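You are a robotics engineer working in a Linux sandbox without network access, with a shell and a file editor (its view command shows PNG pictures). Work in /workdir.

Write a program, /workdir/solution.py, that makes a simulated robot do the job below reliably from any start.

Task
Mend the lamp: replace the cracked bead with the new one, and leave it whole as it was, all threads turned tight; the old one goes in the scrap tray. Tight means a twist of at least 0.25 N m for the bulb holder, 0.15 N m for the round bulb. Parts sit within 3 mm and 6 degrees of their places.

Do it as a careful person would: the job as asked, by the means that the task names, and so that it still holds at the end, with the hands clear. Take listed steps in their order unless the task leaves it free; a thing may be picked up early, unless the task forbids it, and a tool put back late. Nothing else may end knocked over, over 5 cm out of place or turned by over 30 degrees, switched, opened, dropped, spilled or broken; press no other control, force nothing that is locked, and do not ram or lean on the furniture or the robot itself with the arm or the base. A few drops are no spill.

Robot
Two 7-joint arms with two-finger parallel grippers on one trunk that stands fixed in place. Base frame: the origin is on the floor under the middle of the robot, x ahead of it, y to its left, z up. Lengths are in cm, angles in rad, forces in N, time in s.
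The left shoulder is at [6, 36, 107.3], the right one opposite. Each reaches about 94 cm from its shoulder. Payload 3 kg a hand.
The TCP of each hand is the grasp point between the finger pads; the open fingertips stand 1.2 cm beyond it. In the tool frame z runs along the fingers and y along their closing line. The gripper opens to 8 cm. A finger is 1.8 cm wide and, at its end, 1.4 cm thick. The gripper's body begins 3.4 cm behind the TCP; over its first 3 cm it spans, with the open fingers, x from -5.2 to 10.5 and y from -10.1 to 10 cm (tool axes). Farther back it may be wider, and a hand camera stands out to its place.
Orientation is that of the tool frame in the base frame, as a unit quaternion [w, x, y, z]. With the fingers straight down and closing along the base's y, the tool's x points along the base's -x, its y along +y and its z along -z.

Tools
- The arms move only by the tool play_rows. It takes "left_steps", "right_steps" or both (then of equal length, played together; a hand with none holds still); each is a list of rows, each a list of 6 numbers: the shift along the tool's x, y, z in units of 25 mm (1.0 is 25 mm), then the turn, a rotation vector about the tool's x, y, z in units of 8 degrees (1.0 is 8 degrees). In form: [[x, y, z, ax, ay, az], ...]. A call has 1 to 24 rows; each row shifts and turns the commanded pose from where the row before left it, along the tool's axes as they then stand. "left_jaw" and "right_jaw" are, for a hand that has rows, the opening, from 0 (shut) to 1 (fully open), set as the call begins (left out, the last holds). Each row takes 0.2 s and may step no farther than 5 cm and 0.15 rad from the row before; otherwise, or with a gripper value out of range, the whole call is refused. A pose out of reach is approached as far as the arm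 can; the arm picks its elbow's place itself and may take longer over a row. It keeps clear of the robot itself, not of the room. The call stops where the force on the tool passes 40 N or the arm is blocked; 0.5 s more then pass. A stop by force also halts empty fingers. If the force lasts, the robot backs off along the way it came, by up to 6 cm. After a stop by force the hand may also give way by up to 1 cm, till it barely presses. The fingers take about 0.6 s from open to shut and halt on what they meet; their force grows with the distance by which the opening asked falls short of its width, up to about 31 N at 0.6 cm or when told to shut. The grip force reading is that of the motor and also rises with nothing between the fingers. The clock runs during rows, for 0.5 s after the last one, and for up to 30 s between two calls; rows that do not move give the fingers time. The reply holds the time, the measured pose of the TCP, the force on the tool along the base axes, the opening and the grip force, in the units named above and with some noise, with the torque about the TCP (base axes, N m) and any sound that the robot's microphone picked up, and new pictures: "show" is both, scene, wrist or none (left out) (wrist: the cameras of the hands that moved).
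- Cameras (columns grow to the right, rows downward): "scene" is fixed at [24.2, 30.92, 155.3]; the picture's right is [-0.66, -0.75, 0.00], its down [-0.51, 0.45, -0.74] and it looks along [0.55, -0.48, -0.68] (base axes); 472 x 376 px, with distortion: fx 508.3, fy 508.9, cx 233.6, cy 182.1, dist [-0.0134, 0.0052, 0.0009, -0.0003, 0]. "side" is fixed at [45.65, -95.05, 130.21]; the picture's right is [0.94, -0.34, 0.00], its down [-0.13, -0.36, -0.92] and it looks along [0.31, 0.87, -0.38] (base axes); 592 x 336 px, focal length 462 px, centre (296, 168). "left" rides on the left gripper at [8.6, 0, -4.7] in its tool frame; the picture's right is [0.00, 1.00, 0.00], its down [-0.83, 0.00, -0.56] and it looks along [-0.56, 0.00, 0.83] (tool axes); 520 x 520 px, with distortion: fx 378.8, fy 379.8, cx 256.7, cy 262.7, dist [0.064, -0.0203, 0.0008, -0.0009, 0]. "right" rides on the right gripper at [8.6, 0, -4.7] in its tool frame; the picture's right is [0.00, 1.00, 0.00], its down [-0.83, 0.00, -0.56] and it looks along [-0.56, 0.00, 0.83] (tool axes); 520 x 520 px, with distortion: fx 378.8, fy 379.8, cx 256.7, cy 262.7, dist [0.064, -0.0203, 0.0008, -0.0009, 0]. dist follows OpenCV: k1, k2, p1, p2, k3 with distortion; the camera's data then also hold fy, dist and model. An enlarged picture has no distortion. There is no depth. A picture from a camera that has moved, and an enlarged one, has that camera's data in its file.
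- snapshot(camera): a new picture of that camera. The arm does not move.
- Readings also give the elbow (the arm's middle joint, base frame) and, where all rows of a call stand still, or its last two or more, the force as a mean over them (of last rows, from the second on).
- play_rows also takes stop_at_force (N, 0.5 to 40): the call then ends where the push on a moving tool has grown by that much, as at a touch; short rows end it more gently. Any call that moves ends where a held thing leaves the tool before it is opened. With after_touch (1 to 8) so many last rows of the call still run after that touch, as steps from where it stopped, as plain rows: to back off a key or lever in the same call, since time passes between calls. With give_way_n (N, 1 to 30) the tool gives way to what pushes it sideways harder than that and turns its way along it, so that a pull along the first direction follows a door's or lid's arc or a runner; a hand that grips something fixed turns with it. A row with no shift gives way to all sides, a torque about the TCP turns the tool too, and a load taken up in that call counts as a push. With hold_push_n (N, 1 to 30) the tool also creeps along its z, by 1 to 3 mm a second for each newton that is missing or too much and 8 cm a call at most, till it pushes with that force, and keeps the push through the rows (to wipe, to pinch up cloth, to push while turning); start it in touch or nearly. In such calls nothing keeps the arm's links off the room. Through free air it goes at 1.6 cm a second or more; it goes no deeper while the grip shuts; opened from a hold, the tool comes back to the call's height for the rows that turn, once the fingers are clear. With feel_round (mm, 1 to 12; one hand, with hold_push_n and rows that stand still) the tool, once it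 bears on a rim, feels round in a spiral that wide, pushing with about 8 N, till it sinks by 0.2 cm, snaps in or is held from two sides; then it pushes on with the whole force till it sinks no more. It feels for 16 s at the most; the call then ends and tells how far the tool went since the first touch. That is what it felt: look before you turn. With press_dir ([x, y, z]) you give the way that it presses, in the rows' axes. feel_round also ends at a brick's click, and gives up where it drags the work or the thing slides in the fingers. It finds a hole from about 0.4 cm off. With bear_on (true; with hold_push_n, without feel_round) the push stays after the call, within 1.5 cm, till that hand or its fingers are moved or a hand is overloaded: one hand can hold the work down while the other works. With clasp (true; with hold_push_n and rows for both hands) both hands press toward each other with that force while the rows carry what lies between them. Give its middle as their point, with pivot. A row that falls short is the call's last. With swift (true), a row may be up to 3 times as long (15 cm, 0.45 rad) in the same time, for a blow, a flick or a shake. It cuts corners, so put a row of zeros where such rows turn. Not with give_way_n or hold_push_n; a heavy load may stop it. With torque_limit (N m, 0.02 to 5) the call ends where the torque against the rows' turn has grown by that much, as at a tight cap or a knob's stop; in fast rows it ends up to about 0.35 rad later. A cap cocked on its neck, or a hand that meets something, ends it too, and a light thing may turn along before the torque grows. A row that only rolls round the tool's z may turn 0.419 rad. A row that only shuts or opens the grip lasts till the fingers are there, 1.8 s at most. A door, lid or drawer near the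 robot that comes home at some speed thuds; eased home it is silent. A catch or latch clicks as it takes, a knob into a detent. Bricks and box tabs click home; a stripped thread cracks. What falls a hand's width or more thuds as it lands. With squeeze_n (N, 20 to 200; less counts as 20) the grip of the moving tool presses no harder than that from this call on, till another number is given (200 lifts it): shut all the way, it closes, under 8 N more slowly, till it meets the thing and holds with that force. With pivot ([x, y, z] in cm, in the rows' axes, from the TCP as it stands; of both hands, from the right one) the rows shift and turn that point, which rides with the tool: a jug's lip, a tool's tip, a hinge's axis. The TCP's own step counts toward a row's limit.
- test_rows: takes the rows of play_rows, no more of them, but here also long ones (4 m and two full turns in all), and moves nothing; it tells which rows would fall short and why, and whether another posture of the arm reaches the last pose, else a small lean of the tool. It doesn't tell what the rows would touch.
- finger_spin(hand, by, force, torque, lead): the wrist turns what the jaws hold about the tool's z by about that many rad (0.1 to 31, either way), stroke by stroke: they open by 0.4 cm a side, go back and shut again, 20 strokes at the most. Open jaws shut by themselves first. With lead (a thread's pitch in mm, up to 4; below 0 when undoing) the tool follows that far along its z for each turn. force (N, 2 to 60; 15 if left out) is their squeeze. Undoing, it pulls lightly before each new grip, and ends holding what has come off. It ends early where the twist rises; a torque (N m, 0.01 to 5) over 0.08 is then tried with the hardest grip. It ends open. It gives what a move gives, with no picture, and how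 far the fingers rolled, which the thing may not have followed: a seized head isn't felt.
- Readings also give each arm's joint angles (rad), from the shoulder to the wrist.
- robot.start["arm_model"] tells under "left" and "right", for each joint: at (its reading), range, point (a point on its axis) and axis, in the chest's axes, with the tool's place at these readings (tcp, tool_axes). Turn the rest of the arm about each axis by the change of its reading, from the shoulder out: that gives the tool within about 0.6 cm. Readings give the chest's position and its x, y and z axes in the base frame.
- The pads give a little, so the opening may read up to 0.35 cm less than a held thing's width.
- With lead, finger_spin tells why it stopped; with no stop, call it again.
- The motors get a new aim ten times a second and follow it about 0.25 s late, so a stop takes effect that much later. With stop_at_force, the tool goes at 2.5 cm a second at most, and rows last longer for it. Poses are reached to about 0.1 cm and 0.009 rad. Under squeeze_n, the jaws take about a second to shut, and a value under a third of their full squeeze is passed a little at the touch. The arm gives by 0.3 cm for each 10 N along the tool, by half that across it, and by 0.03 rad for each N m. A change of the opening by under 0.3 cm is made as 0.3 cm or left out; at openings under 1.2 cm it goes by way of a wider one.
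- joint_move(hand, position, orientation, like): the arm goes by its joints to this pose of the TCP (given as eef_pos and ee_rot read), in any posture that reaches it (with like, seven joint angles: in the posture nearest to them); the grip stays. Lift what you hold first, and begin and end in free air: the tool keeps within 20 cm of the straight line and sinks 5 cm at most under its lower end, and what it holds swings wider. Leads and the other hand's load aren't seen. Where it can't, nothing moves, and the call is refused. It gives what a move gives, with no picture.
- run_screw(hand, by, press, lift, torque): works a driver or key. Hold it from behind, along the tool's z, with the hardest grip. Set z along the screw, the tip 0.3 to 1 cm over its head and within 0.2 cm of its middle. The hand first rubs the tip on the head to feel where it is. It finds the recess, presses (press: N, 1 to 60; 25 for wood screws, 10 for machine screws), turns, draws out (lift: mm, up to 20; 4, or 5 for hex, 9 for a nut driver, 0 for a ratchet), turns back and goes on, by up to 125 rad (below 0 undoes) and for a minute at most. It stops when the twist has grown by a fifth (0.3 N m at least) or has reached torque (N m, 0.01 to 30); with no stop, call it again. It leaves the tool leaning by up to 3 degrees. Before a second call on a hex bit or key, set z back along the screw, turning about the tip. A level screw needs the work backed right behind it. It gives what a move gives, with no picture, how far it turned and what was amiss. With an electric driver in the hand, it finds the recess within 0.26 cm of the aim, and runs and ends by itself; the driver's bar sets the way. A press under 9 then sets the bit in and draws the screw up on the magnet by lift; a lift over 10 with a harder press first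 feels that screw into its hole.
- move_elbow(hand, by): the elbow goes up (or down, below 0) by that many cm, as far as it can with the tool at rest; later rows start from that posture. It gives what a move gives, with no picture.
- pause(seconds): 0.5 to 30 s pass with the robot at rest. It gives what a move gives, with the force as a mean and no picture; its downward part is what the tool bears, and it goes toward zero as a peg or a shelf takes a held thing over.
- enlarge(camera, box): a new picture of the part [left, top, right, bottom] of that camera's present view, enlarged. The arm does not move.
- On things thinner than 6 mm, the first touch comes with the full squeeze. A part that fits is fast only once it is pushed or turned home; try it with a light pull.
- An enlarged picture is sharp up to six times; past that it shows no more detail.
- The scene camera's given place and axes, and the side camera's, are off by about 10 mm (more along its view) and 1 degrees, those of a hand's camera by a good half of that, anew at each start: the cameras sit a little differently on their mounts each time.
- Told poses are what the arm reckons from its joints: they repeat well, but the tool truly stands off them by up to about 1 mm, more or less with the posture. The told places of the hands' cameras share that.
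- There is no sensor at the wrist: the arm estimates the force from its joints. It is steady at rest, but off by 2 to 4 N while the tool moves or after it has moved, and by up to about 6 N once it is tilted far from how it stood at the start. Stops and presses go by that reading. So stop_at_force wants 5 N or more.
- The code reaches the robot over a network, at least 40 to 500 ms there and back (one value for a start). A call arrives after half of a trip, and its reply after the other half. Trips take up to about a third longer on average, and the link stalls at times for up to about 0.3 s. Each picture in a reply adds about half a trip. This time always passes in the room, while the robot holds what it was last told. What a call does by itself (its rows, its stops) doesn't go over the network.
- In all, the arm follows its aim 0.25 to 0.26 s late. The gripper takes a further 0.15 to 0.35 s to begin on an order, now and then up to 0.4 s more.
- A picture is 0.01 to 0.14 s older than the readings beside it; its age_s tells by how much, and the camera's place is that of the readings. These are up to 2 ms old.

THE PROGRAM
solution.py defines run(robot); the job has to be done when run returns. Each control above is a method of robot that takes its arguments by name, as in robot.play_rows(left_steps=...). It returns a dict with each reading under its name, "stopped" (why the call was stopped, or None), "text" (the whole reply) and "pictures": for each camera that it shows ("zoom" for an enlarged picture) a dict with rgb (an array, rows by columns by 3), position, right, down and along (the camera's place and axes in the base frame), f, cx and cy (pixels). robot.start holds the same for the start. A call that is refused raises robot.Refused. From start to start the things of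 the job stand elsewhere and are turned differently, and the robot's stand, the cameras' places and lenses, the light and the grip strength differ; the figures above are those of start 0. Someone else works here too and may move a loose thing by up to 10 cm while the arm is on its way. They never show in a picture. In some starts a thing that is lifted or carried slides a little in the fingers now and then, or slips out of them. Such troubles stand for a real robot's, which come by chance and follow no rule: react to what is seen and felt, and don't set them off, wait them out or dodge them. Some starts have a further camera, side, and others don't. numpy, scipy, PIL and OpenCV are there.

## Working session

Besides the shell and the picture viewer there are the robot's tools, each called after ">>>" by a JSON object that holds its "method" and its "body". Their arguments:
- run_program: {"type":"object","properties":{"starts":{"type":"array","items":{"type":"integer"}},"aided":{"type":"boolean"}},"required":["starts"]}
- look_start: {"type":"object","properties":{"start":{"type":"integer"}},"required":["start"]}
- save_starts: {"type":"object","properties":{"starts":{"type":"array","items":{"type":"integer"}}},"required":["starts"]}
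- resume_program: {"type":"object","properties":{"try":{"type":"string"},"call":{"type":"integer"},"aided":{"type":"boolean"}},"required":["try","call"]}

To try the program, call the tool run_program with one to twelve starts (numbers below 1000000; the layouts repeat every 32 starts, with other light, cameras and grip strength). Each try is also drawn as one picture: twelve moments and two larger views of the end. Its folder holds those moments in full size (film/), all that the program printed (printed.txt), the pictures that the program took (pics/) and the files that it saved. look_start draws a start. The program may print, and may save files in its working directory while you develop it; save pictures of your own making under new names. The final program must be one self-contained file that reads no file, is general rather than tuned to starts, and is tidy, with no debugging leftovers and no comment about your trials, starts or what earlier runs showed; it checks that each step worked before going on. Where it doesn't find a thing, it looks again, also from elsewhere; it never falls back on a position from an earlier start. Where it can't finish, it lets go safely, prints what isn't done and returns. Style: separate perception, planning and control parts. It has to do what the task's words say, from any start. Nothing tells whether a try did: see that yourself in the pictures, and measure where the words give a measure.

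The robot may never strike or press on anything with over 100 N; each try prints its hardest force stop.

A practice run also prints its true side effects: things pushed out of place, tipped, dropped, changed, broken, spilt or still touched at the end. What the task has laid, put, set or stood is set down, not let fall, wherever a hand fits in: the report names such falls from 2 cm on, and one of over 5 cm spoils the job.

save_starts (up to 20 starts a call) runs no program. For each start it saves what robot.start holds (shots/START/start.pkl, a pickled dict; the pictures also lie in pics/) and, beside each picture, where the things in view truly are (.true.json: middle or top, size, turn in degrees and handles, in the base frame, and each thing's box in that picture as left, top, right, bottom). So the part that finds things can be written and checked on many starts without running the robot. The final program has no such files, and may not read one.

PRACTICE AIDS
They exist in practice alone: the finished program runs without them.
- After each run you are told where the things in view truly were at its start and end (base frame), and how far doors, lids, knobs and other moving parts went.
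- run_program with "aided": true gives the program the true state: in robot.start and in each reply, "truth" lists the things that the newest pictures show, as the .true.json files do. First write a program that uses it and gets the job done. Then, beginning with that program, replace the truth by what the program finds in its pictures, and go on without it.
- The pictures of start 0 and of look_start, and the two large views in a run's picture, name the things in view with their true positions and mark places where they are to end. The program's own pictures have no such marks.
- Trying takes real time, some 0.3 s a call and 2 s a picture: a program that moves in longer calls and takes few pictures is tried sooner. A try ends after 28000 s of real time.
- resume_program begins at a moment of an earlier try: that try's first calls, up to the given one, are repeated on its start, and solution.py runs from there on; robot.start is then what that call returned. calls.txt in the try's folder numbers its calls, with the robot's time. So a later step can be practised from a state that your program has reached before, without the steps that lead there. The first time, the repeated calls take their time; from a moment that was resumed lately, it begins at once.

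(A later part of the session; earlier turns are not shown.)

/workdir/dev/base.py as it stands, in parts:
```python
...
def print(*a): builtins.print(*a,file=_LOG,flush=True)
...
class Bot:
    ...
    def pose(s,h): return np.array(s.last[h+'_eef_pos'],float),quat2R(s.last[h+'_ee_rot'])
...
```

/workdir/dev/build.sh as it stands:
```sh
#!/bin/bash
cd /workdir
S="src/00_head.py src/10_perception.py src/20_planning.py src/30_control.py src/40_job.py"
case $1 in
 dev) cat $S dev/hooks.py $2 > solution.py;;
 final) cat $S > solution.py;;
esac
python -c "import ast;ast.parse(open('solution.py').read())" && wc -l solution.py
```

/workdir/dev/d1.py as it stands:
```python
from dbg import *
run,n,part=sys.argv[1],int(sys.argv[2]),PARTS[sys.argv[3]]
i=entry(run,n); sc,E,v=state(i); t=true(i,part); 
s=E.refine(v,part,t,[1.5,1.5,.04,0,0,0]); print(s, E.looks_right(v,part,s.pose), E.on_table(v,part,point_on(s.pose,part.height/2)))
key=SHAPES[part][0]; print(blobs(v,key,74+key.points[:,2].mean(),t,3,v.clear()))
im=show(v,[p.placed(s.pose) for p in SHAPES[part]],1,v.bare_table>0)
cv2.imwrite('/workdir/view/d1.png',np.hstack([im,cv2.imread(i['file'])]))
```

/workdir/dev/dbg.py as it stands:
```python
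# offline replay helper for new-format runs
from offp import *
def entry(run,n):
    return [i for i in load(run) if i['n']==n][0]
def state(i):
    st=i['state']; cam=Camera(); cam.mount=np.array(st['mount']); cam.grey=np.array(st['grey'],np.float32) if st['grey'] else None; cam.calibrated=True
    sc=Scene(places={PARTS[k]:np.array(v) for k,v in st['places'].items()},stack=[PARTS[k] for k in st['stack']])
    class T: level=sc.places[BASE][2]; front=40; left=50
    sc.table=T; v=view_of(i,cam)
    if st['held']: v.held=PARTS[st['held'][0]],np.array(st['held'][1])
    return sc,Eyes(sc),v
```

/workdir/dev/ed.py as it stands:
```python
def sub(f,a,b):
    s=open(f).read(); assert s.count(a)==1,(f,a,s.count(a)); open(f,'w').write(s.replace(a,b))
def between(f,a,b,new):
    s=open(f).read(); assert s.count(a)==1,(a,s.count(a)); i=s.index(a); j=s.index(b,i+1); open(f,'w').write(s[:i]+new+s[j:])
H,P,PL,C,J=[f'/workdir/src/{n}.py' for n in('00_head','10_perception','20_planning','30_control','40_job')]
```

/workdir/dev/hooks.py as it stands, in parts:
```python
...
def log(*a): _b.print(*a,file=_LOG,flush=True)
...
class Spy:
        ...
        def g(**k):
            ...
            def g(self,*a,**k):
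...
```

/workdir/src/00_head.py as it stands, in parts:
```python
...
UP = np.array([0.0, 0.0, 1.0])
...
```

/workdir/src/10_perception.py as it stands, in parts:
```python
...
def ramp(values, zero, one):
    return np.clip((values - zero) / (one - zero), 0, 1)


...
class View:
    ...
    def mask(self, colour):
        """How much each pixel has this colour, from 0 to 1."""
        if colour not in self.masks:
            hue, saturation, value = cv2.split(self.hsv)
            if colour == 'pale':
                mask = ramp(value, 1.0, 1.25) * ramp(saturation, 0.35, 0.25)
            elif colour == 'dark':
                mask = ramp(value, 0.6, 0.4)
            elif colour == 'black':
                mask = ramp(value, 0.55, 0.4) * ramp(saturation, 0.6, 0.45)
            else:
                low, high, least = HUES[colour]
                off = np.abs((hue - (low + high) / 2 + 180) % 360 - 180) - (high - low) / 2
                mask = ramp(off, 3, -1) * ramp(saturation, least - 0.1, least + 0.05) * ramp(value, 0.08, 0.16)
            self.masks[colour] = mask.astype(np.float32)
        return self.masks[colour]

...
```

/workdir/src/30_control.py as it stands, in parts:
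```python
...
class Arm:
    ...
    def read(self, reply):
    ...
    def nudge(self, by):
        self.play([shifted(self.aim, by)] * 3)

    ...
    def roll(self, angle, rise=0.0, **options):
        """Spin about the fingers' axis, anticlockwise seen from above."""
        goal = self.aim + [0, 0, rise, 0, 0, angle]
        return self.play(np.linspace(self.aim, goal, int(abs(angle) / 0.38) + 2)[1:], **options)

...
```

```bash
cd /workdir/dev && python - <<'EOF'
from ed import *
sub(P,'''            self.masks[colour] = mask.astype(np.float32)''','''            if colour == 'brass':
                glare = ramp((self.rgb * self.camera.grey)[..., :2].min(2), 0.88, 0.95)
                mask = np.maximum(mask, glare)
            self.masks[colour] = mask.astype(np.float32)''')
EOF
python d1.py 021_start0 151 ring; cd .. && dev/build.sh dev; grep -v "^      \[" /tmp/l1 | cut -c1-170 | grep -E "^(!|> (rest|look_at|discard|recover|tighten|check|do_up))|False|calibr|END"; grep -A62 "> do_up" /tmp/l1 | tail -1 >/dev/null; awk '/> do_up/{f=1} f' /tmp/l1 | grep "^      \[" | tail -52 | cut -c1-140
```

```text
Sighting(pose=array([ 70.98, -47.83,  74.02,   0.  ,   0.  ,   0.  ]), shown=np.float64(1.0), support=np.float64(0.92)) True True
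[[ 71.06 -47.92  74.5 ]]
1680 solution.py
> rest left
< calibrate (view, view, view) 1.50 = None [ 0.24 -0.07 -0.14] [ 0.49 -0.12  0.32] True ERR [-0.15  0.12 -0.09] tilt 0/0 
< calibrate (view, view, view, view) 1.50 = None [-0.23  0.08 -0.05] [ 0.13  0.48 -0.15] True ERR [0.17 0.09 0.08] tilt 0/0 
< calibrate (view, view, view, view) 1.50 = None [-0.01 -0.17 -0.16] [0.32 0.09 0.03] True ERR [-0.11  0.02 -0.11] tilt 0/0 
< calibrate (view, view, view, view) 1.50 = None [ 0.06 -0.12 -0.12] [ 0.33 -0.01 -0.04] True ERR [-0.04  0.02 -0.11] tilt 0/0 
< calibrate (view, view, view, view) 1.50 = None [ 0.07 -0.1  -0.12] [ 0.32 -0.03 -0.08] True ERR [-0.03  0.02 -0.1 ] tilt 0/0 
< calibrate (view, view, view, view) 1.50 = None [ 0.06 -0.11 -0.12] [ 0.34 -0.05 -0.1 ] True ERR [-0.03  0.01 -0.1 ] tilt 0/0 
< calibrate (view, view, view, view) 1.50 = None [ 0.06 -0.08 -0.16] [ 0.31 -0.03 -0.12] True ERR [-0.03  0.01 -0.05] tilt 0/0 
> reach_for right lamp top False
< grip right lamp top False = Plan([68.37  3.51 92.4   0.    0.    0.56] m2.5)  
< holds = False  
> reach_for right collar False
< grip right collar False = Plan([68.48  3.5  86.2   0.    0.    0.56] m2.5)  
> reach_for right ring False
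< grip right ring False = Plan([68.52  3.57 85.2   0.    0.    0.56] m2.5)  
> reach_for right cracked bead False
< grip right cracked bead False = Plan([68.7   3.27 82.54  0.66  0.39 -1.04] m2.5)  
> rest right
> look_at left [68.42  3.55 78.86] ()
> look_at left [68.42  3.55 78.86] ([61.06  7.3  99.01 -0.    0.   -0.48])
< calibrate (view, view) 0.10 = None [ 0.68 -0.36 -0.28] [ 0.08  0.04 -0.19] True ERR [ 0.07 -0.05 -0.14] tilt 0/0 
> reach_for left cracked bead False
< grip left cracked bead False = Plan([57.27 -0.96 76.19  0.    0.   -0.62] m2.5)  
> discard left
> rest left
> tighten
< grip right lamp top False = Plan([68.74  2.64 92.3   0.    0.    0.55] m2.5)  
> do_up
> check
> rest right
      [368] 803.4 r n1  [68.86  2.17 92.43] F [ 0.7 -0.3 19.1] M 0.19 w 4.32 q4 1.37 q7 0.32 foot -98 hold 126 z86.2
      [369] 804.5 r n1  [68.86  2.16 92.43] F [ 1.8  0.1 18.8] M 0.06 w 4.32 q4 1.37 q7 0.43 foot -98 hold 119 z86.2
      [370] 805.7 r n1  [68.86  2.14 92.43] F [ 0.8  0.2 20.4] M 0.03 w 4.32 q4 1.37 q7 0.55 foot -98 hold 112 z86.2
      [371] 807.0 r n1  [68.85  2.13 92.42] F [ 2.   1.2 18.7] M 0.02 w 4.32 q4 1.36 q7 0.66 foot -98 hold 105 z86.2
      [372] 808.1 r n1  [68.86  2.1  92.41] F [ 0.9  3.2 19.4] M 0.01 w 4.32 q4 1.36 q7 0.77 foot -98 hold 98 z86.2
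      [373] 809.2 r n1  [68.85  2.09 92.41] F [ 3.5 -0.6 19.1] M 0.08 w 4.32 q4 1.36 q7 0.89 foot -98 hold 91 z86.2
      [374] 810.4 r n1  [68.84  2.08 92.4 ] F [ 1.3  2.3 19.3] M -0.08 w 4.32 q4 1.36 q7 1.00 foot -98 hold 84 z86.2
      [375] 811.6 r n1  [68.83  2.07 92.4 ] F [ 0.  -0.7 18.1] M -0.08 w 4.32 q4 1.36 q7 1.11 foot -98 hold 77 z86.2
      [376] 812.7 r n1  [68.82  2.06 92.4 ] F [ 0.2 -1.2 19.8] M 0.05 w 4.32 q4 1.36 q7 1.23 foot -98 hold 70 z86.2
      [377] 813.9 r n1  [68.82  2.06 92.4 ] F [ 0.1 -1.1 19.8] M 0.01 w 4.32 q4 1.36 q7 1.22 foot -98 hold 70 z86.2
      [378] 815.4 r n3  [68.76  2.02 92.42] F [2.8 0.6 1.6] M 0.02 w 4.32 q4 1.37 q7 1.22 foot -98 hold 70 z86.2
      [379] 817.0 r n1 right_jaw=0.71 [68.62  2.01 92.39] F [0.8 0.6 0.8] M 0.06 w 5.72 q4 1.38 q7 1.22 foot -98 hold 70 z86.2
      [380] 820.1 r n11  [68.64  1.98 92.39] F [-1.4 -0.5  0.1] M 0.11 w 5.72 q4 1.36 q7 -2.65 foot -98 hold 70 z86.2
      [381] 821.3 r n1 show=wrist [68.61  2.01 92.39] F [-1.6 -0.3  0.1] M 0.01 w 5.72 q4 1.36 q7 -2.65 foot -98 hold 70 z86.2
      [382] 822.8 r n1  [68.72  2.04 92.5 ] F [-0.5  0.1 -0.4] M -0.07 w 5.72 q4 1.35 q7 -2.65 foot -98 hold 70 z86.2
      [383] 825.0 r n1 right_jaw=0.00 [68.7   2.1  92.49] F [-0.5  0.9  0.5] M 0.02 w 4.29 q4 1.35 q7 -2.65 foot -98 hold 70 z86.2
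      [384] 826.6 r n3  [68.7   2.11 92.49] F [-2.2 -0.7  7.7] M 0.03 w 4.29 q4 1.35 q7 -2.65 foot -98 hold 70 z86.2
      [385] 828.2 r n3  [68.71  2.12 92.48] F [-4.4 -2.3 14.5] M 0.03 w 4.29 q4 1.35 q7 -2.65 foot -98 hold 70 z86.2
      [386] 829.8 r n3  [68.71  2.12 92.48] F [-3.6 -2.2 18.9] M 0.03 w 4.29 q4 1.35 q7 -2.64 foot -98 hold 70 z86.2
      [387] 831.4 r n3  [68.72  2.12 92.48] F [-5.1 -1.7 22.2] M 0.03 w 4.29 q4 1.36 q7 -2.64 foot -98 hold 70 z86.2
      [388] 832.6 r n1  [68.71  2.14 92.47] F [-5.6 -5.2 22.6] M -0.04 w 4.29 q4 1.36 q7 -2.53 foot -98 hold 64 z86.2
      [389] 833.8 r n1  [68.71  2.14 92.47] F [-4.4 -1.9 21.3] M 0.14 w 4.29 q4 1.36 q7 -2.42 foot -98 hold 57 z86.2
      [390] 835.0 r n1  [68.71  2.15 92.46] F [-5.3 -3.7 20.5] M 0.15 w 4.29 q4 1.36 q7 -2.31 foot -98 hold 50 z86.2
      [391] 836.1 r n1  [68.72  2.17 92.47] F [-4.3 -1.3 22. ] M -0.02 w 4.29 q4 1.36 q7 -2.19 foot -98 hold 43 z86.2
      [392] 837.4 r n1  [68.73  2.19 92.46] F [-4.9 -0.7 21.6] M 0.06 w 4.29 q4 1.36 q7 -2.07 foot -98 hold 36 z86.2
      [393] 838.5 r n1  [68.72  2.2  92.46] F [-0.8 -1.  20.1] M 0.01 w 4.29 q4 1.36 q7 -1.96 foot -98 hold 29 z86.2
      [394] 839.7 r n1  [68.73  2.21 92.46] F [-2.  -0.5 20.4] M 0.04 w 4.29 q4 1.36 q7 -1.84 foot -98 hold 21 z86.2
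      [395] 840.8 r n1  [68.73  2.22 92.45] F [ 0.1 -1.1 20. ] M 0.07 w 4.29 q4 1.36 q7 -1.74 foot -98 hold 15 z86.2
      [396] 841.9 r n1  [68.73  2.22 92.43] F [-0.1  0.4 20.2] M 0.0 w 4.29 q4 1.36 q7 -1.62 foot -98 hold 8 z86.2
      [397] 843.1 r n1  [68.73  2.23 92.42] F [ 0.3  0.4 18.9] M 0.05 w 4.29 q4 1.36 q7 -1.51 foot -98 hold 1 z86.2
      [398] 844.2 r n1  [68.74  2.24 92.42] F [-0.2  2.5 20.1] M -0.06 w 4.29 q4 1.36 q7 -1.40 foot -98 hold -6 z86.2
      [399] 845.4 r n1  [68.75  2.24 92.41] F [-0.9  1.6 18.3] M 0.01 w 4.29 q4 1.36 q7 -1.28 foot -98 hold -13 z86.2
      [400] 846.7 r n1  [68.76  2.25 92.41] F [ 1.1  3.  17.8] M 0.08 w 4.29 q4 1.36 q7 -1.17 foot -98 hold -20 z86.2
      [401] 847.9 r n1  [68.78  2.25 92.4 ] F [ 0.6  2.5 17.1] M 0.07 w 4.29 q4 1.36 q7 -1.06 foot -98 hold -27 z86.2
      [402] 849.0 r n1  [68.8   2.25 92.4 ] F [-1.6  0.4 18.7] M 0.06 w 4.29 q4 1.36 q7 -0.94 foot -98 hold -34 z86.2
      [403] 850.2 r n1  [68.81  2.25 92.4 ] F [-1.5  1.3 18.2] M 0.08 w 4.29 q4 1.36 q7 -0.83 foot -98 hold -41 z86.2
      [404] 851.4 r n1  [68.82  2.25 92.39] F [-0.7  1.4 18.8] M 0.11 w 4.29 q4 1.36 q7 -0.72 foot -98 hold -48 z86.2
      [405] 852.5 r n1  [68.82  2.25 92.39] F [ 2.9  1.4 18.8] M 0.12 w 4.29 q4 1.36 q7 -0.60 foot -98 hold -55 z86.2
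      [406] 853.7 r n1  [68.83  2.24 92.38] F [ 2.6  2.  17. ] M 0.05 w 4.29 q4 1.37 q7 -0.49 foot -98 hold -62 z86.2
      [407] 854.9 r n1  [68.84  2.23 92.38] F [ 3.3  1.9 16.8] M 0.16 w 4.29 q4 1.37 q7 -0.37 foot -98 hold -69 z86.2
      [408] 856.0 r n1  [68.85  2.23 92.38] F [ 3.5  1.3 16.9] M 0.17 w 4.29 q4 1.37 q7 -0.26 foot -98 hold -76 z86.2
      [409] 857.2 r n1  [68.85  2.22 92.37] F [ 2.6  0.6 18.3] M 0.14 w 4.29 q4 1.37 q7 -0.15 foot -98 hold -83 z86.2
      [410] 858.5 r n1  [68.87  2.19 92.38] F [ 4.   1.5 17.5] M 0.35 w 4.29 q4 1.37 q7 -0.04 foot -98 hold -90 z86.2
      [411] 859.6 r n1  [68.88  2.19 92.38] F [ 0.8  0.1 16.5] M 0.49 w 4.29 q4 1.37 q7 0.07 foot -98 hold -96 z86.2
      [412] 860.8 r n1  [68.86  2.12 92.37] F [ 2.2 -1.2 17.2] M 0.7 w 4.29 q4 1.37 q7 0.18 foot -99 hold -102 z86.2
      [413] 861.9 r n1  [68.86  2.12 92.37] F [ 2.7 -0.3 17.4] M 0.01 w 4.29 q4 1.37 q7 0.18 foot -99 hold -102 z86.2
      [414] 863.5 r n3  [68.72  2.09 92.39] F [ 4.   1.3 -0.5] M -0.04 w 4.29 q4 1.38 q7 0.17 foot -98 hold -103 z86.2
      [415] 865.8 r n1 right_jaw=0.74 [68.76  2.17 92.38] F [ 0.4  0.2 -1.1] M -0.08 w 5.89 q4 1.36 q7 0.17 foot -98 hold -103 z86.2
      [416] 867.2 r n2  [68.63  2.03 97.32] F [-0.5 -0.9 -0.7] M 0.1 w 5.89 q4 1.34 q7 0.17
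      [417] 868.4 r n1 show=wrist [68.62  2.04 97.36] F [-0.8 -0.7  1.2] M 0.02 w 5.89 q4 1.33 q7 0.17
      [418] 873.4 r n19  [ 45.26 -35.93 106.74] F [ 0.2 -1.2  0.9] M 0.12 w 5.89 q4 2.56 q7 -0.36
      [419] 875.8 r n6  [ 35.62 -44.83 113.23] F [-0.3 -0.1  0.6] M 0.01 w 5.89 q4 2.62 q7 -0.16
```

```bash
cd /workdir; grep "torque_limit" /tmp/l1 /tmp/l0 | cut -c1-330
```

```text
/tmp/l1:      [286] 669.2 r n9 torque_limit=0.25 [68.82  2.47 92.34] F [ 2.7 -1.1  3.8] M 0.09 w 4.29 q4 1.35 q7 0.87 foot -94 hold 102 z86.5
/tmp/l1:      [295] 686.9 r n9 torque_limit=0.25 [68.87  2.24 92.33] F [ 1.1 -3.5  2.5] M 0.14 w 4.35 q4 1.36 q7 0.86 foot -97 hold -85 z86.5
/tmp/l1:      [305] 705.3 r n9 torque_limit=0.25 [68.83  2.15 92.39] F [0.9 0.2 3.2] M 0.11 w 4.4 q4 1.36 q7 0.86 foot -98 hold 86 z86.4
/tmp/l1:      [314] 722.2 r n9 torque_limit=0.25 [68.81  2.15 92.34] F [0.6 0.2 3.9] M -0.03 w 4.43 q4 1.36 q7 0.85 foot -98 hold -103 z86.4
/tmp/l1:      [322] 737.3 r n9 torque_limit=0.25 [68.76  2.14 92.4 ] F [ 1.3 -0.6  4.1] M 0.03 w 4.37 q4 1.36 q7 0.85 foot -98 hold 67 z86.3
/tmp/l1:      [332] 756.0 r n9 torque_limit=0.25 [68.78  2.21 92.44] F [-0.7  0.9  1.2] M 0.06 w 4.32 q4 1.36 q7 -0.31 foot -98 hold -52 z86.3 stopped in row 7 (right hand): the torque grew by the amount asked; the commanded pose is now the measured one
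```

```bash
cd /workdir/dev && python - <<'EOF'
from ed import *
between(J,'''            angle = min(self.STROKE, self.slack - 0.4)''','''            arm.nudge(UP''','''            angle, before = min(self.STROKE, self.slack - 0.4), arm.pose[5]
            resisted = arm.roll(-angle, -angle * self.RISE, torque_limit=0.25)
            turned = before - arm.pose[5]
            self.slack = 0.0 if resisted and turned < 1.0 else self.slack - max(turned, 0.1)
''')
EOF
cd .. && dev/build.sh dev && cat > dev/sumry.py <<'EOF'
import sys,re,glob
for d in sorted(glob.glob(f'/workdir/runs/{sys.argv[1]}_start*'),key=lambda d:int(d.split('start')[1])):
    L=open(d+'/log.txt').read().split('\n'); calls=[l for l in L if l.startswith('      [')]
    t=calls[-1].split()[1] if calls else 0
    tr=[]; 
    for i,l in enumerate(L):
        if l.startswith('!') and not L[i-1].startswith('!'):
            n=next((re.search(r'\[(\d+)\]',x).group(1) for x in L[i::-1] if x.startswith('      [')),0); tr.append(f'[{n}] '+l[2:130])
    looks=sum(l.startswith('> look_at') for l in L); miss=[l.split('[')[0][12:].strip() for l in L if l.startswith('< spot') and '= False' in l and 'scrap' not in l]
    probes=[]; 
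    for i,l in enumerate(L):
        if l.startswith('> thread_on'):
            j=next(k for k in range(i+1,len(L)) if L[k].startswith(('< thread_on','! thread_on')) or k==len(L)-1); probes.append(1+sum(x.startswith('> lift') for x in L[i:j]))
    hold=[l for l in calls if ' hold ' in l]; g=lambda l,k:int(re.search(k+r' (-?\d+)',l).group(1))
    M=[float(re.search(r' M (\S+)',l).group(1)) for l in calls[-40:] if ' r n1  [' in l]
    print(d.split('/')[-1],'t',t,'calls',len(calls),'looks',looks,'left' if any(' l n' in c for c in calls[3:]) else '','probes',probes,'Mmax',max(M,default=0),'foot %d>%d hold %d'%(g(hold[0],'foot'),g(hold[-1],'foot'),g(hold[-1],'hold')) if hold else '','unseen',{m:miss.count(m) for m in miss})
    for x in tr[:6]: print('     ',x)
    for l in L:
        if 'MOVED' in l or 'Traceback' in l or 'Error' in l: print('     ',l[:150])
EOF
python dev/sumry.py 021
```

```text
1681 solution.py
021_start0 t 1365.9 calls 519 looks 92  probes [1, 1, 1, 1, 1, 1] Mmax 0 foot -109>-105 hold -87 unseen {'ring': 1, 'new bead': 1, 'lamp base': 16, 'lamp top': 80}
      [196] put_on_rod Trouble the new bead did not go down to its seat
      [223] put_on_rod Trouble the new bead did not go down to its seat
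      [338] locate Trouble the lamp base is nowhere to be seen
      [340] set_aside Trouble the right arm was stopped on its way: stopped in row 20 (right hand): the force on the tool passed its limit a
      [377] locate Trouble the lamp top is nowhere to be seen
      [411] locate Trouble the lamp top is nowhere to be seen
         MOVED drying tea towel [ 68.9  39.8 118.6] -> [77.  39.1 95.2]
         MOVED drying tea towel [77.  39.1 95.2] -> [ 68.9  39.8 118.6]
         MOVED drying tea towel [ 68.9  39.8 118.6] -> [77.  39.1 95.2]
         MOVED drying tea towel [77.  39.1 95.2] -> [ 68.9  39.8 118.6]
         MOVED drying tea towel [ 68.9  39.8 118.6] -> [77.  39.1 95.2]
         MOVED drying tea towel [77.  39.1 95.2] -> [ 68.9  39.8 118.6]
         MOVED drying tea towel [ 68.9  39.8 118.6] -> [77.  39.1 95.2]
         MOVED drying tea towel [77.  39.1 95.2] -> [ 68.9  39.8 118.6]
         MOVED drying tea towel [ 68.9  39.8 118.6] -> [77.  39.1 95.2]
         MOVED drying tea towel [77.  39.1 95.2] -> [ 68.9  39.8 118.6]
         MOVED drying tea towel [ 68.9  39.8 118.6] -> [77.  39.1 95.2]
         MOVED drying tea towel [77.  39.1 95.2] -> [ 68.9  39.8 118.6]
         MOVED drying tea towel [ 68.9  39.8 118.6] -> [77.  39.1 95.2]
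         MOVED drying tea towel [77.  39.1 95.2] -> [ 68.9  39.8 118.6]
         MOVED drying tea towel [ 68.9  39.8 118.6] -> [77.  39.1 95.2]
         MOVED drying tea towel [77.  39.1 95.2] -> [ 68.9  39.8 118.6]
         MOVED drying tea towel [ 68.9  39.8 118.6] -> [77.  39.1 95.2]
         MOVED drying tea towel [77.  39.1 95.2] -> [ 68.9  39.8 118.6]
      Traceback (most recent call last):
      AttributeError: 'Scene' object has no attribute 'held'
021_start1 t 875.8 calls 419 looks 2 left probes [1, 1, 1, 1] Mmax 0.7 foot -100>-98 hold -103 unseen {}
         MOVED drying tea towel [ 63.9  54.8 118.6] -> [72.  54.1 95.2]
         MOVED drying tea towel [72.  54.1 95.2] -> [ 63.9  54.8 118.6]
         MOVED drying tea towel [ 63.9  54.8 118.6] -> [72.  54.1 95.2]
         MOVED drying tea towel [72.  54.1 95.2] -> [ 63.9  54.8 118.6]
         MOVED drying tea towel [ 63.9  54.8 118.6] -> [72.  54.1 95.2]
         MOVED drying tea towel [72.  54.1 95.2] -> [ 63.9  54.8 118.6]
         MOVED drying tea towel [ 63.9  54.8 118.6] -> [72.  54.1 95.2]
         MOVED drying tea towel [72.  54.1 95.2] -> [ 63.9  54.8 118.6]
         MOVED drying tea towel [ 63.9  54.8 118.6] -> [72.  54.1 95.2]
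         MOVED drying tea towel [72.  54.1 95.2] -> [ 63.9  54.8 118.6]
         MOVED drying tea towel [ 63.9  54.8 118.6] -> [72.  54.1 95.2]
         MOVED drying tea towel [72.  54.1 95.2] -> [ 63.9  54.8 118.6]
         MOVED drying tea towel [ 63.9  54.8 118.6] -> [72.  54.1 95.2]
         MOVED drying tea towel [72.  54.1 95.2] -> [ 63.9  54.8 118.6]
         MOVED drying tea towel [ 63.9  54.8 118.6] -> [72.  54.1 95.2]
         MOVED drying tea towel [72.  54.1 95.2] -> [ 63.9  54.8 118.6]
         MOVED drying tea towel [ 63.9  54.8 118.6] -> [72.  54.1 95.2]
         MOVED drying tea towel [72.  54.1 95.2] -> [ 63.9  54.8 118.6]
         MOVED drying tea towel [ 63.9  54.8 118.6] -> [72.  54.1 95.2]
         MOVED drying tea towel [72.  54.1 95.2] -> [ 63.9  54.8 118.6]
         MOVED drying tea towel [ 63.9  54.8 118.6] -> [72.  54.1 95.2]
         MOVED drying tea towel [72.  54.1 95.2] -> [ 63.9  54.8 118.6]
         MOVED drying tea towel [ 63.9  54.8 118.6] -> [72.  54.1 95.2]
         MOVED drying tea towel [72.  54.1 95.2] -> [ 63.9  54.8 118.6]
         MOVED drying tea towel [ 63.9  54.8 118.6] -> [72.  54.1 95.2]
         MOVED drying tea towel [72.  54.1 95.2] -> [ 63.9  54.8 118.6]
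         MOVED drying tea towel [ 63.9  54.8 118.6] -> [72.  54.1 95.2]
         MOVED drying tea towel [72.  54.1 95.2] -> [ 63.9  54.8 118.6]
         MOVED drying tea towel [ 63.9  54.8 118.6] -> [72.  54.1 95.2]
         MOVED drying tea towel [72.  54.1 95.2] -> [ 63.9  54.8 118.6]
         MOVED drying tea towel [ 63.9  54.8 118.6] -> [72.  54.1 95.2]
         MOVED drying tea towel [72.  54.1 95.2] -> [ 63.9  54.8 118.6]
         MOVED drying tea towel [ 63.9  54.8 118.6] -> [72.  54.1 95.2]
         MOVED drying tea towel [72.  54.1 95.2] -> [ 63.9  54.8 118.6]
         MOVED drying tea towel [ 63.9  54.8 118.6] -> [72.  54.1 95.2]
         MOVED drying tea towel [72.  54.1 95.2] -> [ 63.9  54.8 118.6]
         MOVED drying tea towel [ 63.9  54.8 118.6] -> [72.  54.1 95.2]
         MOVED drying tea towel [72.  54.1 95.2] -> [ 63.9  54.8 118.6]
         MOVED drying tea towel [ 63.9  54.8 118.6] -> [72.  54.1 95.2]
         MOVED drying tea towel [72.  54.1 95.2] -> [ 63.9  54.8 118.6]
         MOVED drying tea towel [ 63.9  54.8 118.6] -> [72.  54.1 95.2]
         MOVED drying tea towel [72.  54.1 95.2] -> [ 63.9  54.8 118.6]
         MOVED drying tea towel [ 63.9  54.8 118.6] -> [72.  54.1 95.2]
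         MOVED drying tea towel [72.  54.1 95.2] -> [ 63.9  54.8 118.6]
         MOVED drying tea towel [ 63.9  54.8 118.6] -> [72.  54.1 95.2]
         MOVED drying tea towel [72.  54.1 95.2] -> [ 63.9  54.8 118.6]
         MOVED drying tea towel [ 63.9  54.8 118.6] -> [72.  54.1 95.2]
         MOVED drying tea towel [72.  54.1 95.2] -> [ 63.9  54.8 118.6]
         MOVED drying tea towel [ 63.9  54.8 118.6] -> [72.  54.1 95.2]
         MOVED drying tea towel [72.  54.1 95.2] -> [ 63.9  54.8 118.6]
         MOVED drying tea towel [ 63.9  54.8 118.6] -> [72.  54.1 95.2]
         MOVED drying tea towel [72.  54.1 95.2] -> [ 63.9  54.8 118.6]
         MOVED drying tea towel [ 63.9  54.8 118.6] -> [72.  54.1 95.2]
         MOVED drying tea towel [72.  54.1 95.2] -> [ 63.9  54.8 118.6]
         MOVED drying tea towel [ 63.9  54.8 118.6] -> [72.  54.1 95.2]
         MOVED drying tea towel [72.  54.1 95.2] -> [ 63.9  54.8 118.6]
         MOVED drying tea towel [ 63.9  54.8 118.6] -> [72.  54.1 95.2]
         MOVED drying tea towel [72.  54.1 95.2] -> [ 63.9  54.8 118.6]
         MOVED drying tea towel [ 63.9  54.8 118.6] -> [72.  54.1 95.2]
         MOVED drying tea towel [72.  54.1 95.2] -> [ 63.9  54.8 118.6]
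         MOVED drying tea towel [ 63.9  54.8 118.6] -> [72.  54.1 95.2]
         MOVED drying tea towel [72.  54.1 95.2] -> [ 63.9  54.8 118.6]
         MOVED drying tea towel [ 63.9  54.8 118.6] -> [72.  54.1 95.2]
         MOVED drying tea towel [72.  54.1 95.2] -> [ 63.9  54.8 118.6]
         MOVED drying tea towel [ 63.9  54.8 118.6] -> [72.  54.1 95.2]
         MOVED drying tea towel [72.  54.1 95.2] -> [ 63.9  54.8 118.6]
         MOVED drying tea towel [ 63.9  54.8 118.6] -> [72.  54.1 95.2]
         MOVED drying tea towel [72.  54.1 95.2] -> [ 63.9  54.8 118.6]
         MOVED drying tea towel [ 63.9  54.8 118.6] -> [72.  54.1 95.2]
         MOVED drying tea towel [72.  54.1 95.2] -> [ 63.9  54.8 118.6]
         MOVED drying tea towel [ 63.9  54.8 118.6] -> [72.  54.1 95.2]
         MOVED drying tea towel [72.  54.1 95.2] -> [ 63.9  54.8 118.6]
         MOVED drying tea towel [ 63.9  54.8 118.6] -> [72.  54.1 95.2]
         MOVED drying tea towel [72.  54.1 95.2] -> [ 63.9  54.8 118.6]
         MOVED drying tea towel [ 63.9  54.8 118.6] -> [72.  54.1 95.2]
         MOVED drying tea towel [72.  54.1 95.2] -> [ 63.9  54.8 118.6]
         MOVED drying tea towel [ 63.9  54.8 118.6] -> [72.  54.1 95.2]
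         MOVED drying tea towel [72.  54.1 95.2] -> [ 63.9  54.8 118.6]
         MOVED drying tea towel [ 63.9  54.8 118.6] -> [72.  54.1 95.2]
         MOVED drying tea towel [72.  54.1 95.2] -> [ 63.9  54.8 118.6]
         MOVED drying tea towel [ 63.9  54.8 118.6] -> [72.  54.1 95.2]
         MOVED drying tea towel [72.  54.1 95.2] -> [ 63.9  54.8 118.6]
         MOVED drying tea towel [ 63.9  54.8 118.6] -> [72.  54.1 95.2]
         MOVED drying tea towel [72.  54.1 95.2] -> [ 63.9  54.8 118.6]
         MOVED drying tea towel [ 63.9  54.8 118.6] -> [72.  54.1 95.2]
         MOVED drying tea towel [72.  54.1 95.2] -> [ 63.9  54.8 118.6]
         MOVED drying tea towel [ 63.9  54.8 118.6] -> [72.  54.1 95.2]
         MOVED drying tea towel [72.  54.1 95.2] -> [ 63.9  54.8 118.6]
         MOVED drying tea towel [ 63.9  54.8 118.6] -> [72.  54.1 95.2]
         MOVED drying tea towel [72.  54.1 95.2] -> [ 63.9  54.8 118.6]
         MOVED drying tea towel [ 63.9  54.8 118.6] -> [72.  54.1 95.2]
         MOVED drying tea towel [72.  54.1 95.2] -> [ 63.9  54.8 118.6]
         MOVED drying tea towel [ 63.9  54.8 118.6] -> [72.  54.1 95.2]
         MOVED drying tea towel [72.  54.1 95.2] -> [ 63.9  54.8 118.6]
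         MOVED drying tea towel [ 63.9  54.8 118.6] -> [72.  54.1 95.2]
         MOVED drying tea towel [72.  54.1 95.2] -> [ 63.9  54.8 118.6]
         MOVED drying tea towel [ 63.9  54.8 118.6] -> [72.  54.1 95.2]
         MOVED drying tea towel [72.  54.1 95.2] -> [ 63.9  54.8 118.6]
         MOVED drying tea towel [ 63.9  54.8 118.6] -> [72.  54.1 95.2]
         MOVED drying tea towel [72.  54.1 95.2] -> [ 63.9  54.8 118.6]
         MOVED drying tea towel [ 63.9  54.8 118.6] -> [72.  54.1 95.2]
         MOVED drying tea towel [72.  54.1 95.2] -> [ 63.9  54.8 118.6]
         MOVED drying tea towel [ 63.9  54.8 118.6] -> [72.  54.1 95.2]
         MOVED drying tea towel [72.  54.1 95.2] -> [ 63.9  54.8 118.6]
         MOVED drying tea towel [ 63.9  54.8 118.6] -> [72.  54.1 95.2]
         MOVED drying tea towel [72.  54.1 95.2] -> [ 63.9  54.8 118.6]
         MOVED drying tea towel [ 63.9  54.8 118.6] -> [72.  54.1 95.2]
         MOVED drying tea towel [72.  54.1 95.2] -> [ 63.9  54.8 118.6]
         MOVED drying tea towel [ 63.9  54.8 118.6] -> [72.  54.1 95.2]
         MOVED drying tea towel [72.  54.1 95.2] -> [ 63.9  54.8 118.6]
         MOVED drying tea towel [ 63.9  54.8 118.6] -> [72.  54.1 95.2]
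         MOVED drying tea towel [72.  54.1 95.2] -> [ 63.9  54.8 118.6]
         MOVED drying tea towel [ 63.9  54.8 118.6] -> [72.  54.1 95.2]
         MOVED drying tea towel [72.  54.1 95.2] -> [ 63.9  54.8 118.6]
         MOVED drying tea towel [ 63.9  54.8 118.6] -> [72.  54.1 95.2]
         MOVED drying tea towel [72.  54.1 95.2] -> [ 63.9  54.8 118.6]
         MOVED drying tea towel [ 63.9  54.8 118.6] -> [72.  54.1 95.2]
         MOVED drying tea towel [72.  54.1 95.2] -> [ 63.9  54.8 118.6]
         MOVED drying tea towel [ 63.9  54.8 118.6] -> [72.  54.1 95.2]
         MOVED drying tea towel [72.  54.1 95.2] -> [ 63.9  54.8 118.6]
         MOVED drying tea towel [ 63.9  54.8 118.6] -> [72.  54.1 95.2]
         MOVED drying tea towel [72.  54.1 95.2] -> [ 63.9  54.8 118.6]
         MOVED drying tea towel [ 63.9  54.8 118.6] -> [72.  54.1 95.2]
         MOVED drying tea towel [72.  54.1 95.2] -> [ 63.9  54.8 118.6]
         MOVED drying tea towel [ 63.9  54.8 118.6] -> [72.  54.1 95.2]
         MOVED drying tea towel [72.  54.1 95.2] -> [ 63.9  54.8 118.6]
         MOVED drying tea towel [ 63.9  54.8 118.6] -> [72.  54.1 95.2]
         MOVED drying tea towel [72.  54.1 95.2] -> [ 63.9  54.8 118.6]
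         MOVED drying tea towel [ 63.9  54.8 118.6] -> [72.  54.1 95.2]
         MOVED drying tea towel [72.  54.1 95.2] -> [ 63.9  54.8 118.6]
         MOVED drying tea towel [ 63.9  54.8 118.6] -> [72.  54.1 95.2]
         MOVED drying tea towel [72.  54.1 95.2] -> [ 63.9  54.8 118.6]
         MOVED drying tea towel [ 63.9  54.8 118.6] -> [72.  54.1 95.2]
         MOVED drying tea towel [72.  54.1 95.2] -> [ 63.9  54.8 118.6]
         MOVED drying tea towel [ 63.9  54.8 118.6] -> [72.  54.1 95.2]
         MOVED drying tea towel [72.  54.1 95.2] -> [ 63.9  54.8 118.6]
         MOVED drying tea towel [ 63.9  54.8 118.6] -> [72.  54.1 95.2]
         MOVED drying tea towel [72.  54.1 95.2] -> [ 63.9  54.8 118.6]
         MOVED drying tea towel [ 63.9  54.8 118.6] -> [72.  54.1 95.2]
         MOVED drying tea towel [72.  54.1 95.2] -> [ 63.9  54.8 118.6]
         MOVED drying tea towel [ 63.9  54.8 118.6] -> [72.  54.1 95.2]
         MOVED drying tea towel [72.  54.1 95.2] -> [ 63.9  54.8 118.6]
         MOVED drying tea towel [ 63.9  54.8 118.6] -> [72.  54.1 95.2]
         MOVED drying tea towel [72.  54.1 95.2] -> [ 63.9  54.8 118.6]
         MOVED drying tea towel [ 63.9  54.8 118.6] -> [72.  54.1 95.2]
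         MOVED drying tea towel [72.  54.1 95.2] -> [ 63.9  54.8 118.6]
         MOVED drying tea towel [ 63.9  54.8 118.6] -> [72.  54.1 95.2]
         MOVED drying tea towel [72.  54.1 95.2] -> [ 63.9  54.8 118.6]
         MOVED drying tea towel [ 63.9  54.8 118.6] -> [72.  54.1 95.2]
         MOVED drying tea towel [72.  54.1 95.2] -> [ 63.9  54.8 118.6]
         MOVED drying tea towel [ 63.9  54.8 118.6] -> [72.  54.1 95.2]
         MOVED drying tea towel [72.  54.1 95.2] -> [ 63.9  54.8 118.6]
         MOVED drying tea towel [ 63.9  54.8 118.6] -> [72.  54.1 95.2]
         MOVED drying tea towel [72.  54.1 95.2] -> [ 63.9  54.8 118.6]
         MOVED drying tea towel [ 63.9  54.8 118.6] -> [72.  54.1 95.2]
         MOVED drying tea towel [72.  54.1 95.2] -> [ 63.9  54.8 118.6]
         MOVED drying tea towel [ 63.9  54.8 118.6] -> [72.  54.1 95.2]
         MOVED drying tea towel [72.  54.1 95.2] -> [ 63.9  54.8 118.6]
         MOVED drying tea towel [ 63.9  54.8 118.6] -> [72.  54.1 95.2]
         MOVED drying tea towel [72.  54.1 95.2] -> [ 63.9  54.8 118.6]
         MOVED drying tea towel [ 63.9  54.8 118.6] -> [72.  54.1 95.2]
         MOVED drying tea towel [72.  54.1 95.2] -> [ 63.9  54.8 118.6]
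         MOVED drying tea towel [ 63.9  54.8 118.6] -> [72.  54.1 95.2]
         MOVED drying tea towel [72.  54.1 95.2] -> [ 63.9  54.8 118.6]
         MOVED drying tea towel [ 63.9  54.8 118.6] -> [72.  54.1 95.2]
         MOVED drying tea towel [72.  54.1 95.2] -> [ 63.9  54.8 118.6]
         MOVED drying tea towel [ 63.9  54.8 118.6] -> [72.  54.1 95.2]
         MOVED drying tea towel [72.  54.1 95.2] -> [ 63.9  54.8 118.6]
         MOVED drying tea towel [ 63.9  54.8 118.6] -> [72.  54.1 95.2]
         MOVED drying tea towel [72.  54.1 95.2] -> [ 63.9  54.8 118.6]
         MOVED drying tea towel [ 63.9  54.8 118.6] -> [72.  54.1 95.2]
         MOVED drying tea towel [72.  54.1 95.2] -> [ 63.9  54.8 118.6]
         MOVED drying tea towel [ 63.9  54.8 118.6] -> [72.  54.1 95.2]
         MOVED drying tea towel [72.  54.1 95.2] -> [ 63.9  54.8 118.6]
         MOVED drying tea towel [ 63.9  54.8 118.6] -> [72.  54.1 95.2]
         MOVED drying tea towel [72.  54.1 95.2] -> [ 63.9  54.8 118.6]
         MOVED drying tea towel [ 63.9  54.8 118.6] -> [72.  54.1 95.2]
         MOVED drying tea towel [72.  54.1 95.2] -> [ 63.9  54.8 118.6]
         MOVED drying tea towel [ 63.9  54.8 118.6] -> [72.  54.1 95.2]
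         MOVED drying tea towel [72.  54.1 95.2] -> [ 63.9  54.8 118.6]
         MOVED drying tea towel [ 63.9  54.8 118.6] -> [72.  54.1 95.2]
         MOVED drying tea towel [72.  54.1 95.2] -> [ 63.9  54.8 118.6]
         MOVED drying tea towel [ 63.9  54.8 118.6] -> [72.  54.1 95.2]
         MOVED drying tea towel [72.  54.1 95.2] -> [ 63.9  54.8 118.6]
         MOVED drying tea towel [ 63.9  54.8 118.6] -> [72.  54.1 95.2]
         MOVED drying tea towel [72.  54.1 95.2] -> [ 63.9  54.8 118.6]
         MOVED drying tea towel [ 63.9  54.8 118.6] -> [72.  54.1 95.2]
         MOVED drying tea towel [72.  54.1 95.2] -> [ 63.9  54.8 118.6]
         MOVED drying tea towel [ 63.9  54.8 118.6] -> [72.  54.1 95.2]
         MOVED drying tea towel [72.  54.1 95.2] -> [ 63.9  54.8 118.6]
         MOVED drying tea towel [ 63.9  54.8 118.6] -> [72.  54.1 95.2]
         MOVED drying tea towel [72.  54.1 95.2] -> [ 63.9  54.8 118.6]
         MOVED drying tea towel [ 63.9  54.8 118.6] -> [72.  54.1 95.2]
         MOVED drying tea towel [72.  54.1 95.2] -> [ 63.9  54.8 118.6]
         MOVED drying tea towel [ 63.9  54.8 118.6] -> [72.  54.1 95.2]
         MOVED drying tea towel [72.  54.1 95.2] -> [ 63.9  54.8 118.6]
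         MOVED drying tea towel [ 63.9  54.8 118.6] -> [72.  54.1 95.2]
         MOVED drying tea towel [72.  54.1 95.2] -> [ 63.9  54.8 118.6]
         MOVED drying tea towel [ 63.9  54.8 118.6] -> [72.  54.1 95.2]
         MOVED drying tea towel [72.  54.1 95.2] -> [ 63.9  54.8 118.6]
         MOVED drying tea towel [ 63.9  54.8 118.6] -> [72.  54.1 95.2]
         MOVED drying tea towel [72.  54.1 95.2] -> [ 63.9  54.8 118.6]
         MOVED drying tea towel [ 63.9  54.8 118.6] -> [72.  54.1 95.2]
         MOVED drying tea towel [72.  54.1 95.2] -> [ 63.9  54.8 118.6]
         MOVED drying tea towel [ 63.9  54.8 118.6] -> [72.  54.1 95.2]
         MOVED drying tea towel [72.  54.1 95.2] -> [ 63.9  54.8 118.6]
         MOVED drying tea towel [ 63.9  54.8 118.6] -> [72.  54.1 95.2]
         MOVED drying tea towel [72.  54.1 95.2] -> [ 63.9  54.8 118.6]
         MOVED drying tea towel [ 63.9  54.8 118.6] -> [72.  54.1 95.2]
         MOVED drying tea towel [72.  54.1 95.2] -> [ 63.9  54.8 118.6]
         MOVED drying tea towel [ 63.9  54.8 118.6] -> [72.  54.1 95.2]
         MOVED drying tea towel [72.  54.1 95.2] -> [ 63.9  54.8 118.6]
         MOVED drying tea towel [ 63.9  54.8 118.6] -> [72.  54.1 95.2]
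         MOVED drying tea towel [72.  54.1 95.2] -> [ 63.9  54.8 118.6]
         MOVED drying tea towel [ 63.9  54.8 118.6] -> [72.  54.1 95.2]
         MOVED drying tea towel [72.  54.1 95.2] -> [ 63.9  54.8 118.6]
         MOVED drying tea towel [ 63.9  54.8 118.6] -> [72.  54.1 95.2]
         MOVED drying tea towel [72.  54.1 95.2] -> [ 63.9  54.8 118.6]
         MOVED drying tea towel [ 63.9  54.8 118.6] -> [72.  54.1 95.2]
         MOVED drying tea towel [72.  54.1 95.2] -> [ 63.9  54.8 118.6]
         MOVED drying tea towel [ 63.9  54.8 118.6] -> [72.  54.1 95.2]
         MOVED drying tea towel [72.  54.1 95.2] -> [ 63.9  54.8 118.6]
         MOVED drying tea towel [ 63.9  54.8 118.6] -> [72.  54.1 95.2]
         MOVED drying tea towel [72.  54.1 95.2] -> [ 63.9  54.8 118.6]
         MOVED drying tea towel [ 63.9  54.8 118.6] -> [72.  54.1 95.2]
         MOVED drying tea towel [72.  54.1 95.2] -> [ 63.9  54.8 118.6]
         MOVED drying tea towel [ 63.9  54.8 118.6] -> [72.  54.1 95.2]
         MOVED drying tea towel [72.  54.1 95.2] -> [ 63.9  54.8 118.6]
         MOVED drying tea towel [ 63.9  54.8 118.6] -> [72.  54.1 95.2]
         MOVED drying tea towel [72.  54.1 95.2] -> [ 63.9  54.8 118.6]
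         MOVED drying tea towel [ 63.9  54.8 118.6] -> [72.  54.1 95.2]
         MOVED drying tea towel [72.  54.1 95.2] -> [ 63.9  54.8 118.6]
         MOVED drying tea towel [ 63.9  54.8 118.6] -> [72.  54.1 95.2]
         MOVED drying tea towel [72.  54.1 95.2] -> [ 63.9  54.8 118.6]
         MOVED drying tea towel [ 63.9  54.8 118.6] -> [72.  54.1 95.2]
         MOVED drying tea towel [72.  54.1 95.2] -> [ 63.9  54.8 118.6]
         MOVED drying tea towel [ 63.9  54.8 118.6] -> [72.  54.1 95.2]
         MOVED drying tea towel [72.  54.1 95.2] -> [ 63.9  54.8 118.6]
         MOVED drying tea towel [ 63.9  54.8 118.6] -> [72.  54.1 95.2]
         MOVED drying tea towel [72.  54.1 95.2] -> [ 63.9  54.8 118.6]
         MOVED drying tea towel [ 63.9  54.8 118.6] -> [72.  54.1 95.2]
         MOVED drying tea towel [72.  54.1 95.2] -> [ 63.9  54.8 118.6]
         MOVED drying tea towel [ 63.9  54.8 118.6] -> [72.  54.1 95.2]
         MOVED drying tea towel [72.  54.1 95.2] -> [ 63.9  54.8 118.6]
         MOVED drying tea towel [ 63.9  54.8 118.6] -> [72.  54.1 95.2]
         MOVED drying tea towel [72.  54.1 95.2] -> [ 63.9  54.8 118.6]
         MOVED drying tea towel [ 63.9  54.8 118.6] -> [72.  54.1 95.2]
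         MOVED drying tea towel [72.  54.1 95.2] -> [ 63.9  54.8 118.6]
         MOVED drying tea towel [ 63.9  54.8 118.6] -> [72.  54.1 95.2]
         MOVED drying tea towel [72.  54.1 95.2] -> [ 63.9  54.8 118.6]
         MOVED drying tea towel [ 63.9  54.8 118.6] -> [72.  54.1 95.2]
         MOVED drying tea towel [72.  54.1 95.2] -> [ 63.9  54.8 118.6]
         MOVED drying tea towel [ 63.9  54.8 118.6] -> [72.  54.1 95.2]
         MOVED drying tea towel [72.  54.1 95.2] -> [ 63.9  54.8 118.6]
         MOVED drying tea towel [ 63.9  54.8 118.6] -> [72.  54.1 95.2]
         MOVED drying tea towel [72.  54.1 95.2] -> [ 63.9  54.8 118.6]
         MOVED drying tea towel [ 63.9  54.8 118.6] -> [72.  54.1 95.2]
         MOVED drying tea towel [72.  54.1 95.2] -> [ 63.9  54.8 118.6]
         MOVED drying tea towel [ 63.9  54.8 118.6] -> [72.  54.1 95.2]
         MOVED drying tea towel [72.  54.1 95.2] -> [ 63.9  54.8 118.6]
         MOVED drying tea towel [ 63.9  54.8 118.6] -> [72.  54.1 95.2]
         MOVED drying tea towel [72.  54.1 95.2] -> [ 63.9  54.8 118.6]
         MOVED drying tea towel [ 63.9  54.8 118.6] -> [72.  54.1 95.2]
         MOVED drying tea towel [72.  54.1 95.2] -> [ 63.9  54.8 118.6]
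         MOVED drying tea towel [ 63.9  54.8 118.6] -> [72.  54.1 95.2]
         MOVED drying tea towel [72.  54.1 95.2] -> [ 63.9  54.8 118.6]
         MOVED drying tea towel [ 63.9  54.8 118.6] -> [72.  54.1 95.2]
         MOVED drying tea towel [72.  54.1 95.2] -> [ 63.9  54.8 118.6]
         MOVED drying tea towel [ 63.9  54.8 118.6] -> [72.  54.1 95.2]
         MOVED drying tea towel [72.  54.1 95.2] -> [ 63.9  54.8 118.6]
         MOVED drying tea towel [ 63.9  54.8 118.6] -> [72.  54.1 95.2]
         MOVED drying tea towel [72.  54.1 95.2] -> [ 63.9  54.8 118.6]
         MOVED drying tea towel [ 63.9  54.8 118.6] -> [72.  54.1 95.2]
         MOVED drying tea towel [72.  54.1 95.2] -> [ 63.9  54.8 118.6]
         MOVED drying tea towel [ 63.9  54.8 118.6] -> [72.  54.1 95.2]
         MOVED drying tea towel [72.  54.1 95.2] -> [ 63.9  54.8 118.6]
         MOVED drying tea towel [ 63.9  54.8 118.6] -> [72.  54.1 95.2]
         MOVED drying tea towel [72.  54.1 95.2] -> [ 63.9  54.8 118.6]
         MOVED drying tea towel [ 63.9  54.8 118.6] -> [72.  54.1 95.2]
         MOVED drying tea towel [72.  54.1 95.2] -> [ 63.9  54.8 118.6]
         MOVED drying tea towel [ 63.9  54.8 118.6] -> [72.  54.1 95.2]
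         MOVED drying tea towel [72.  54.1 95.2] -> [ 63.9  54.8 118.6]
         MOVED drying tea towel [ 63.9  54.8 118.6] -> [72.  54.1 95.2]
         MOVED drying tea towel [72.  54.1 95.2] -> [ 63.9  54.8 118.6]
         MOVED drying tea towel [ 63.9  54.8 118.6] -> [72.  54.1 95.2]
         MOVED drying tea towel [72.  54.1 95.2] -> [ 63.9  54.8 118.6]
         MOVED drying tea towel [ 63.9  54.8 118.6] -> [72.  54.1 95.2]
         MOVED drying tea towel [72.  54.1 95.2] -> [ 63.9  54.8 118.6]
         MOVED drying tea towel [ 63.9  54.8 118.6] -> [72.  54.1 95.2]
         MOVED drying tea towel [72.  54.1 95.2] -> [ 63.9  54.8 118.6]
         MOVED drying tea towel [ 63.9  54.8 118.6] -> [72.  54.1 95.2]
         MOVED drying tea towel [72.  54.1 95.2] -> [ 63.9  54.8 118.6]
         MOVED drying tea towel [ 63.9  54.8 118.6] -> [72.  54.1 95.2]
         MOVED drying tea towel [72.  54.1 95.2] -> [ 63.9  54.8 118.6]
         MOVED drying tea towel [ 63.9  54.8 118.6] -> [72.  54.1 95.2]
         MOVED drying tea towel [72.  54.1 95.2] -> [ 63.9  54.8 118.6]
         MOVED drying tea towel [ 63.9  54.8 118.6] -> [72.  54.1 95.2]
         MOVED drying tea towel [72.  54.1 95.2] -> [ 63.9  54.8 118.6]
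         MOVED drying tea towel [ 63.9  54.8 118.6] -> [72.  54.1 95.2]
         MOVED drying tea towel [72.  54.1 95.2] -> [ 63.9  54.8 118.6]
         MOVED drying tea towel [ 63.9  54.8 118.6] -> [72.  54.1 95.2]
         MOVED drying tea towel [72.  54.1 95.2] -> [ 63.9  54.8 118.6]
         MOVED drying tea towel [ 63.9  54.8 118.6] -> [72.  54.1 95.2]
         MOVED drying tea towel [72.  54.1 95.2] -> [ 63.9  54.8 118.6]
         MOVED drying tea towel [ 63.9  54.8 118.6] -> [72.  54.1 95.2]
         MOVED drying tea towel [72.  54.1 95.2] -> [ 63.9  54.8 118.6]
         MOVED drying tea towel [ 63.9  54.8 118.6] -> [72.  54.1 95.2]
         MOVED drying tea towel [72.  54.1 95.2] -> [ 63.9  54.8 118.6]
         MOVED drying tea towel [ 63.9  54.8 118.6] -> [72.  54.1 95.2]
         MOVED drying tea towel [72.  54.1 95.2] -> [ 63.9  54.8 118.6]
         MOVED drying tea towel [ 63.9  54.8 118.6] -> [72.  54.1 95.2]
         MOVED drying tea towel [72.  54.1 95.2] -> [ 63.9  54.8 118.6]
         MOVED drying tea towel [ 63.9  54.8 118.6] -> [72.  54.1 95.2]
         MOVED drying tea towel [72.  54.1 95.2] -> [ 63.9  54.8 118.6]
         MOVED drying tea towel [ 63.9  54.8 118.6] -> [72.  54.1 95.2]
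         MOVED drying tea towel [72.  54.1 95.2] -> [ 63.9  54.8 118.6]
         MOVED drying tea towel [ 63.9  54.8 118.6] -> [72.  54.1 95.2]
      Traceback (most recent call last):
      AttributeError: 'Scene' object has no attribute 'held'
```

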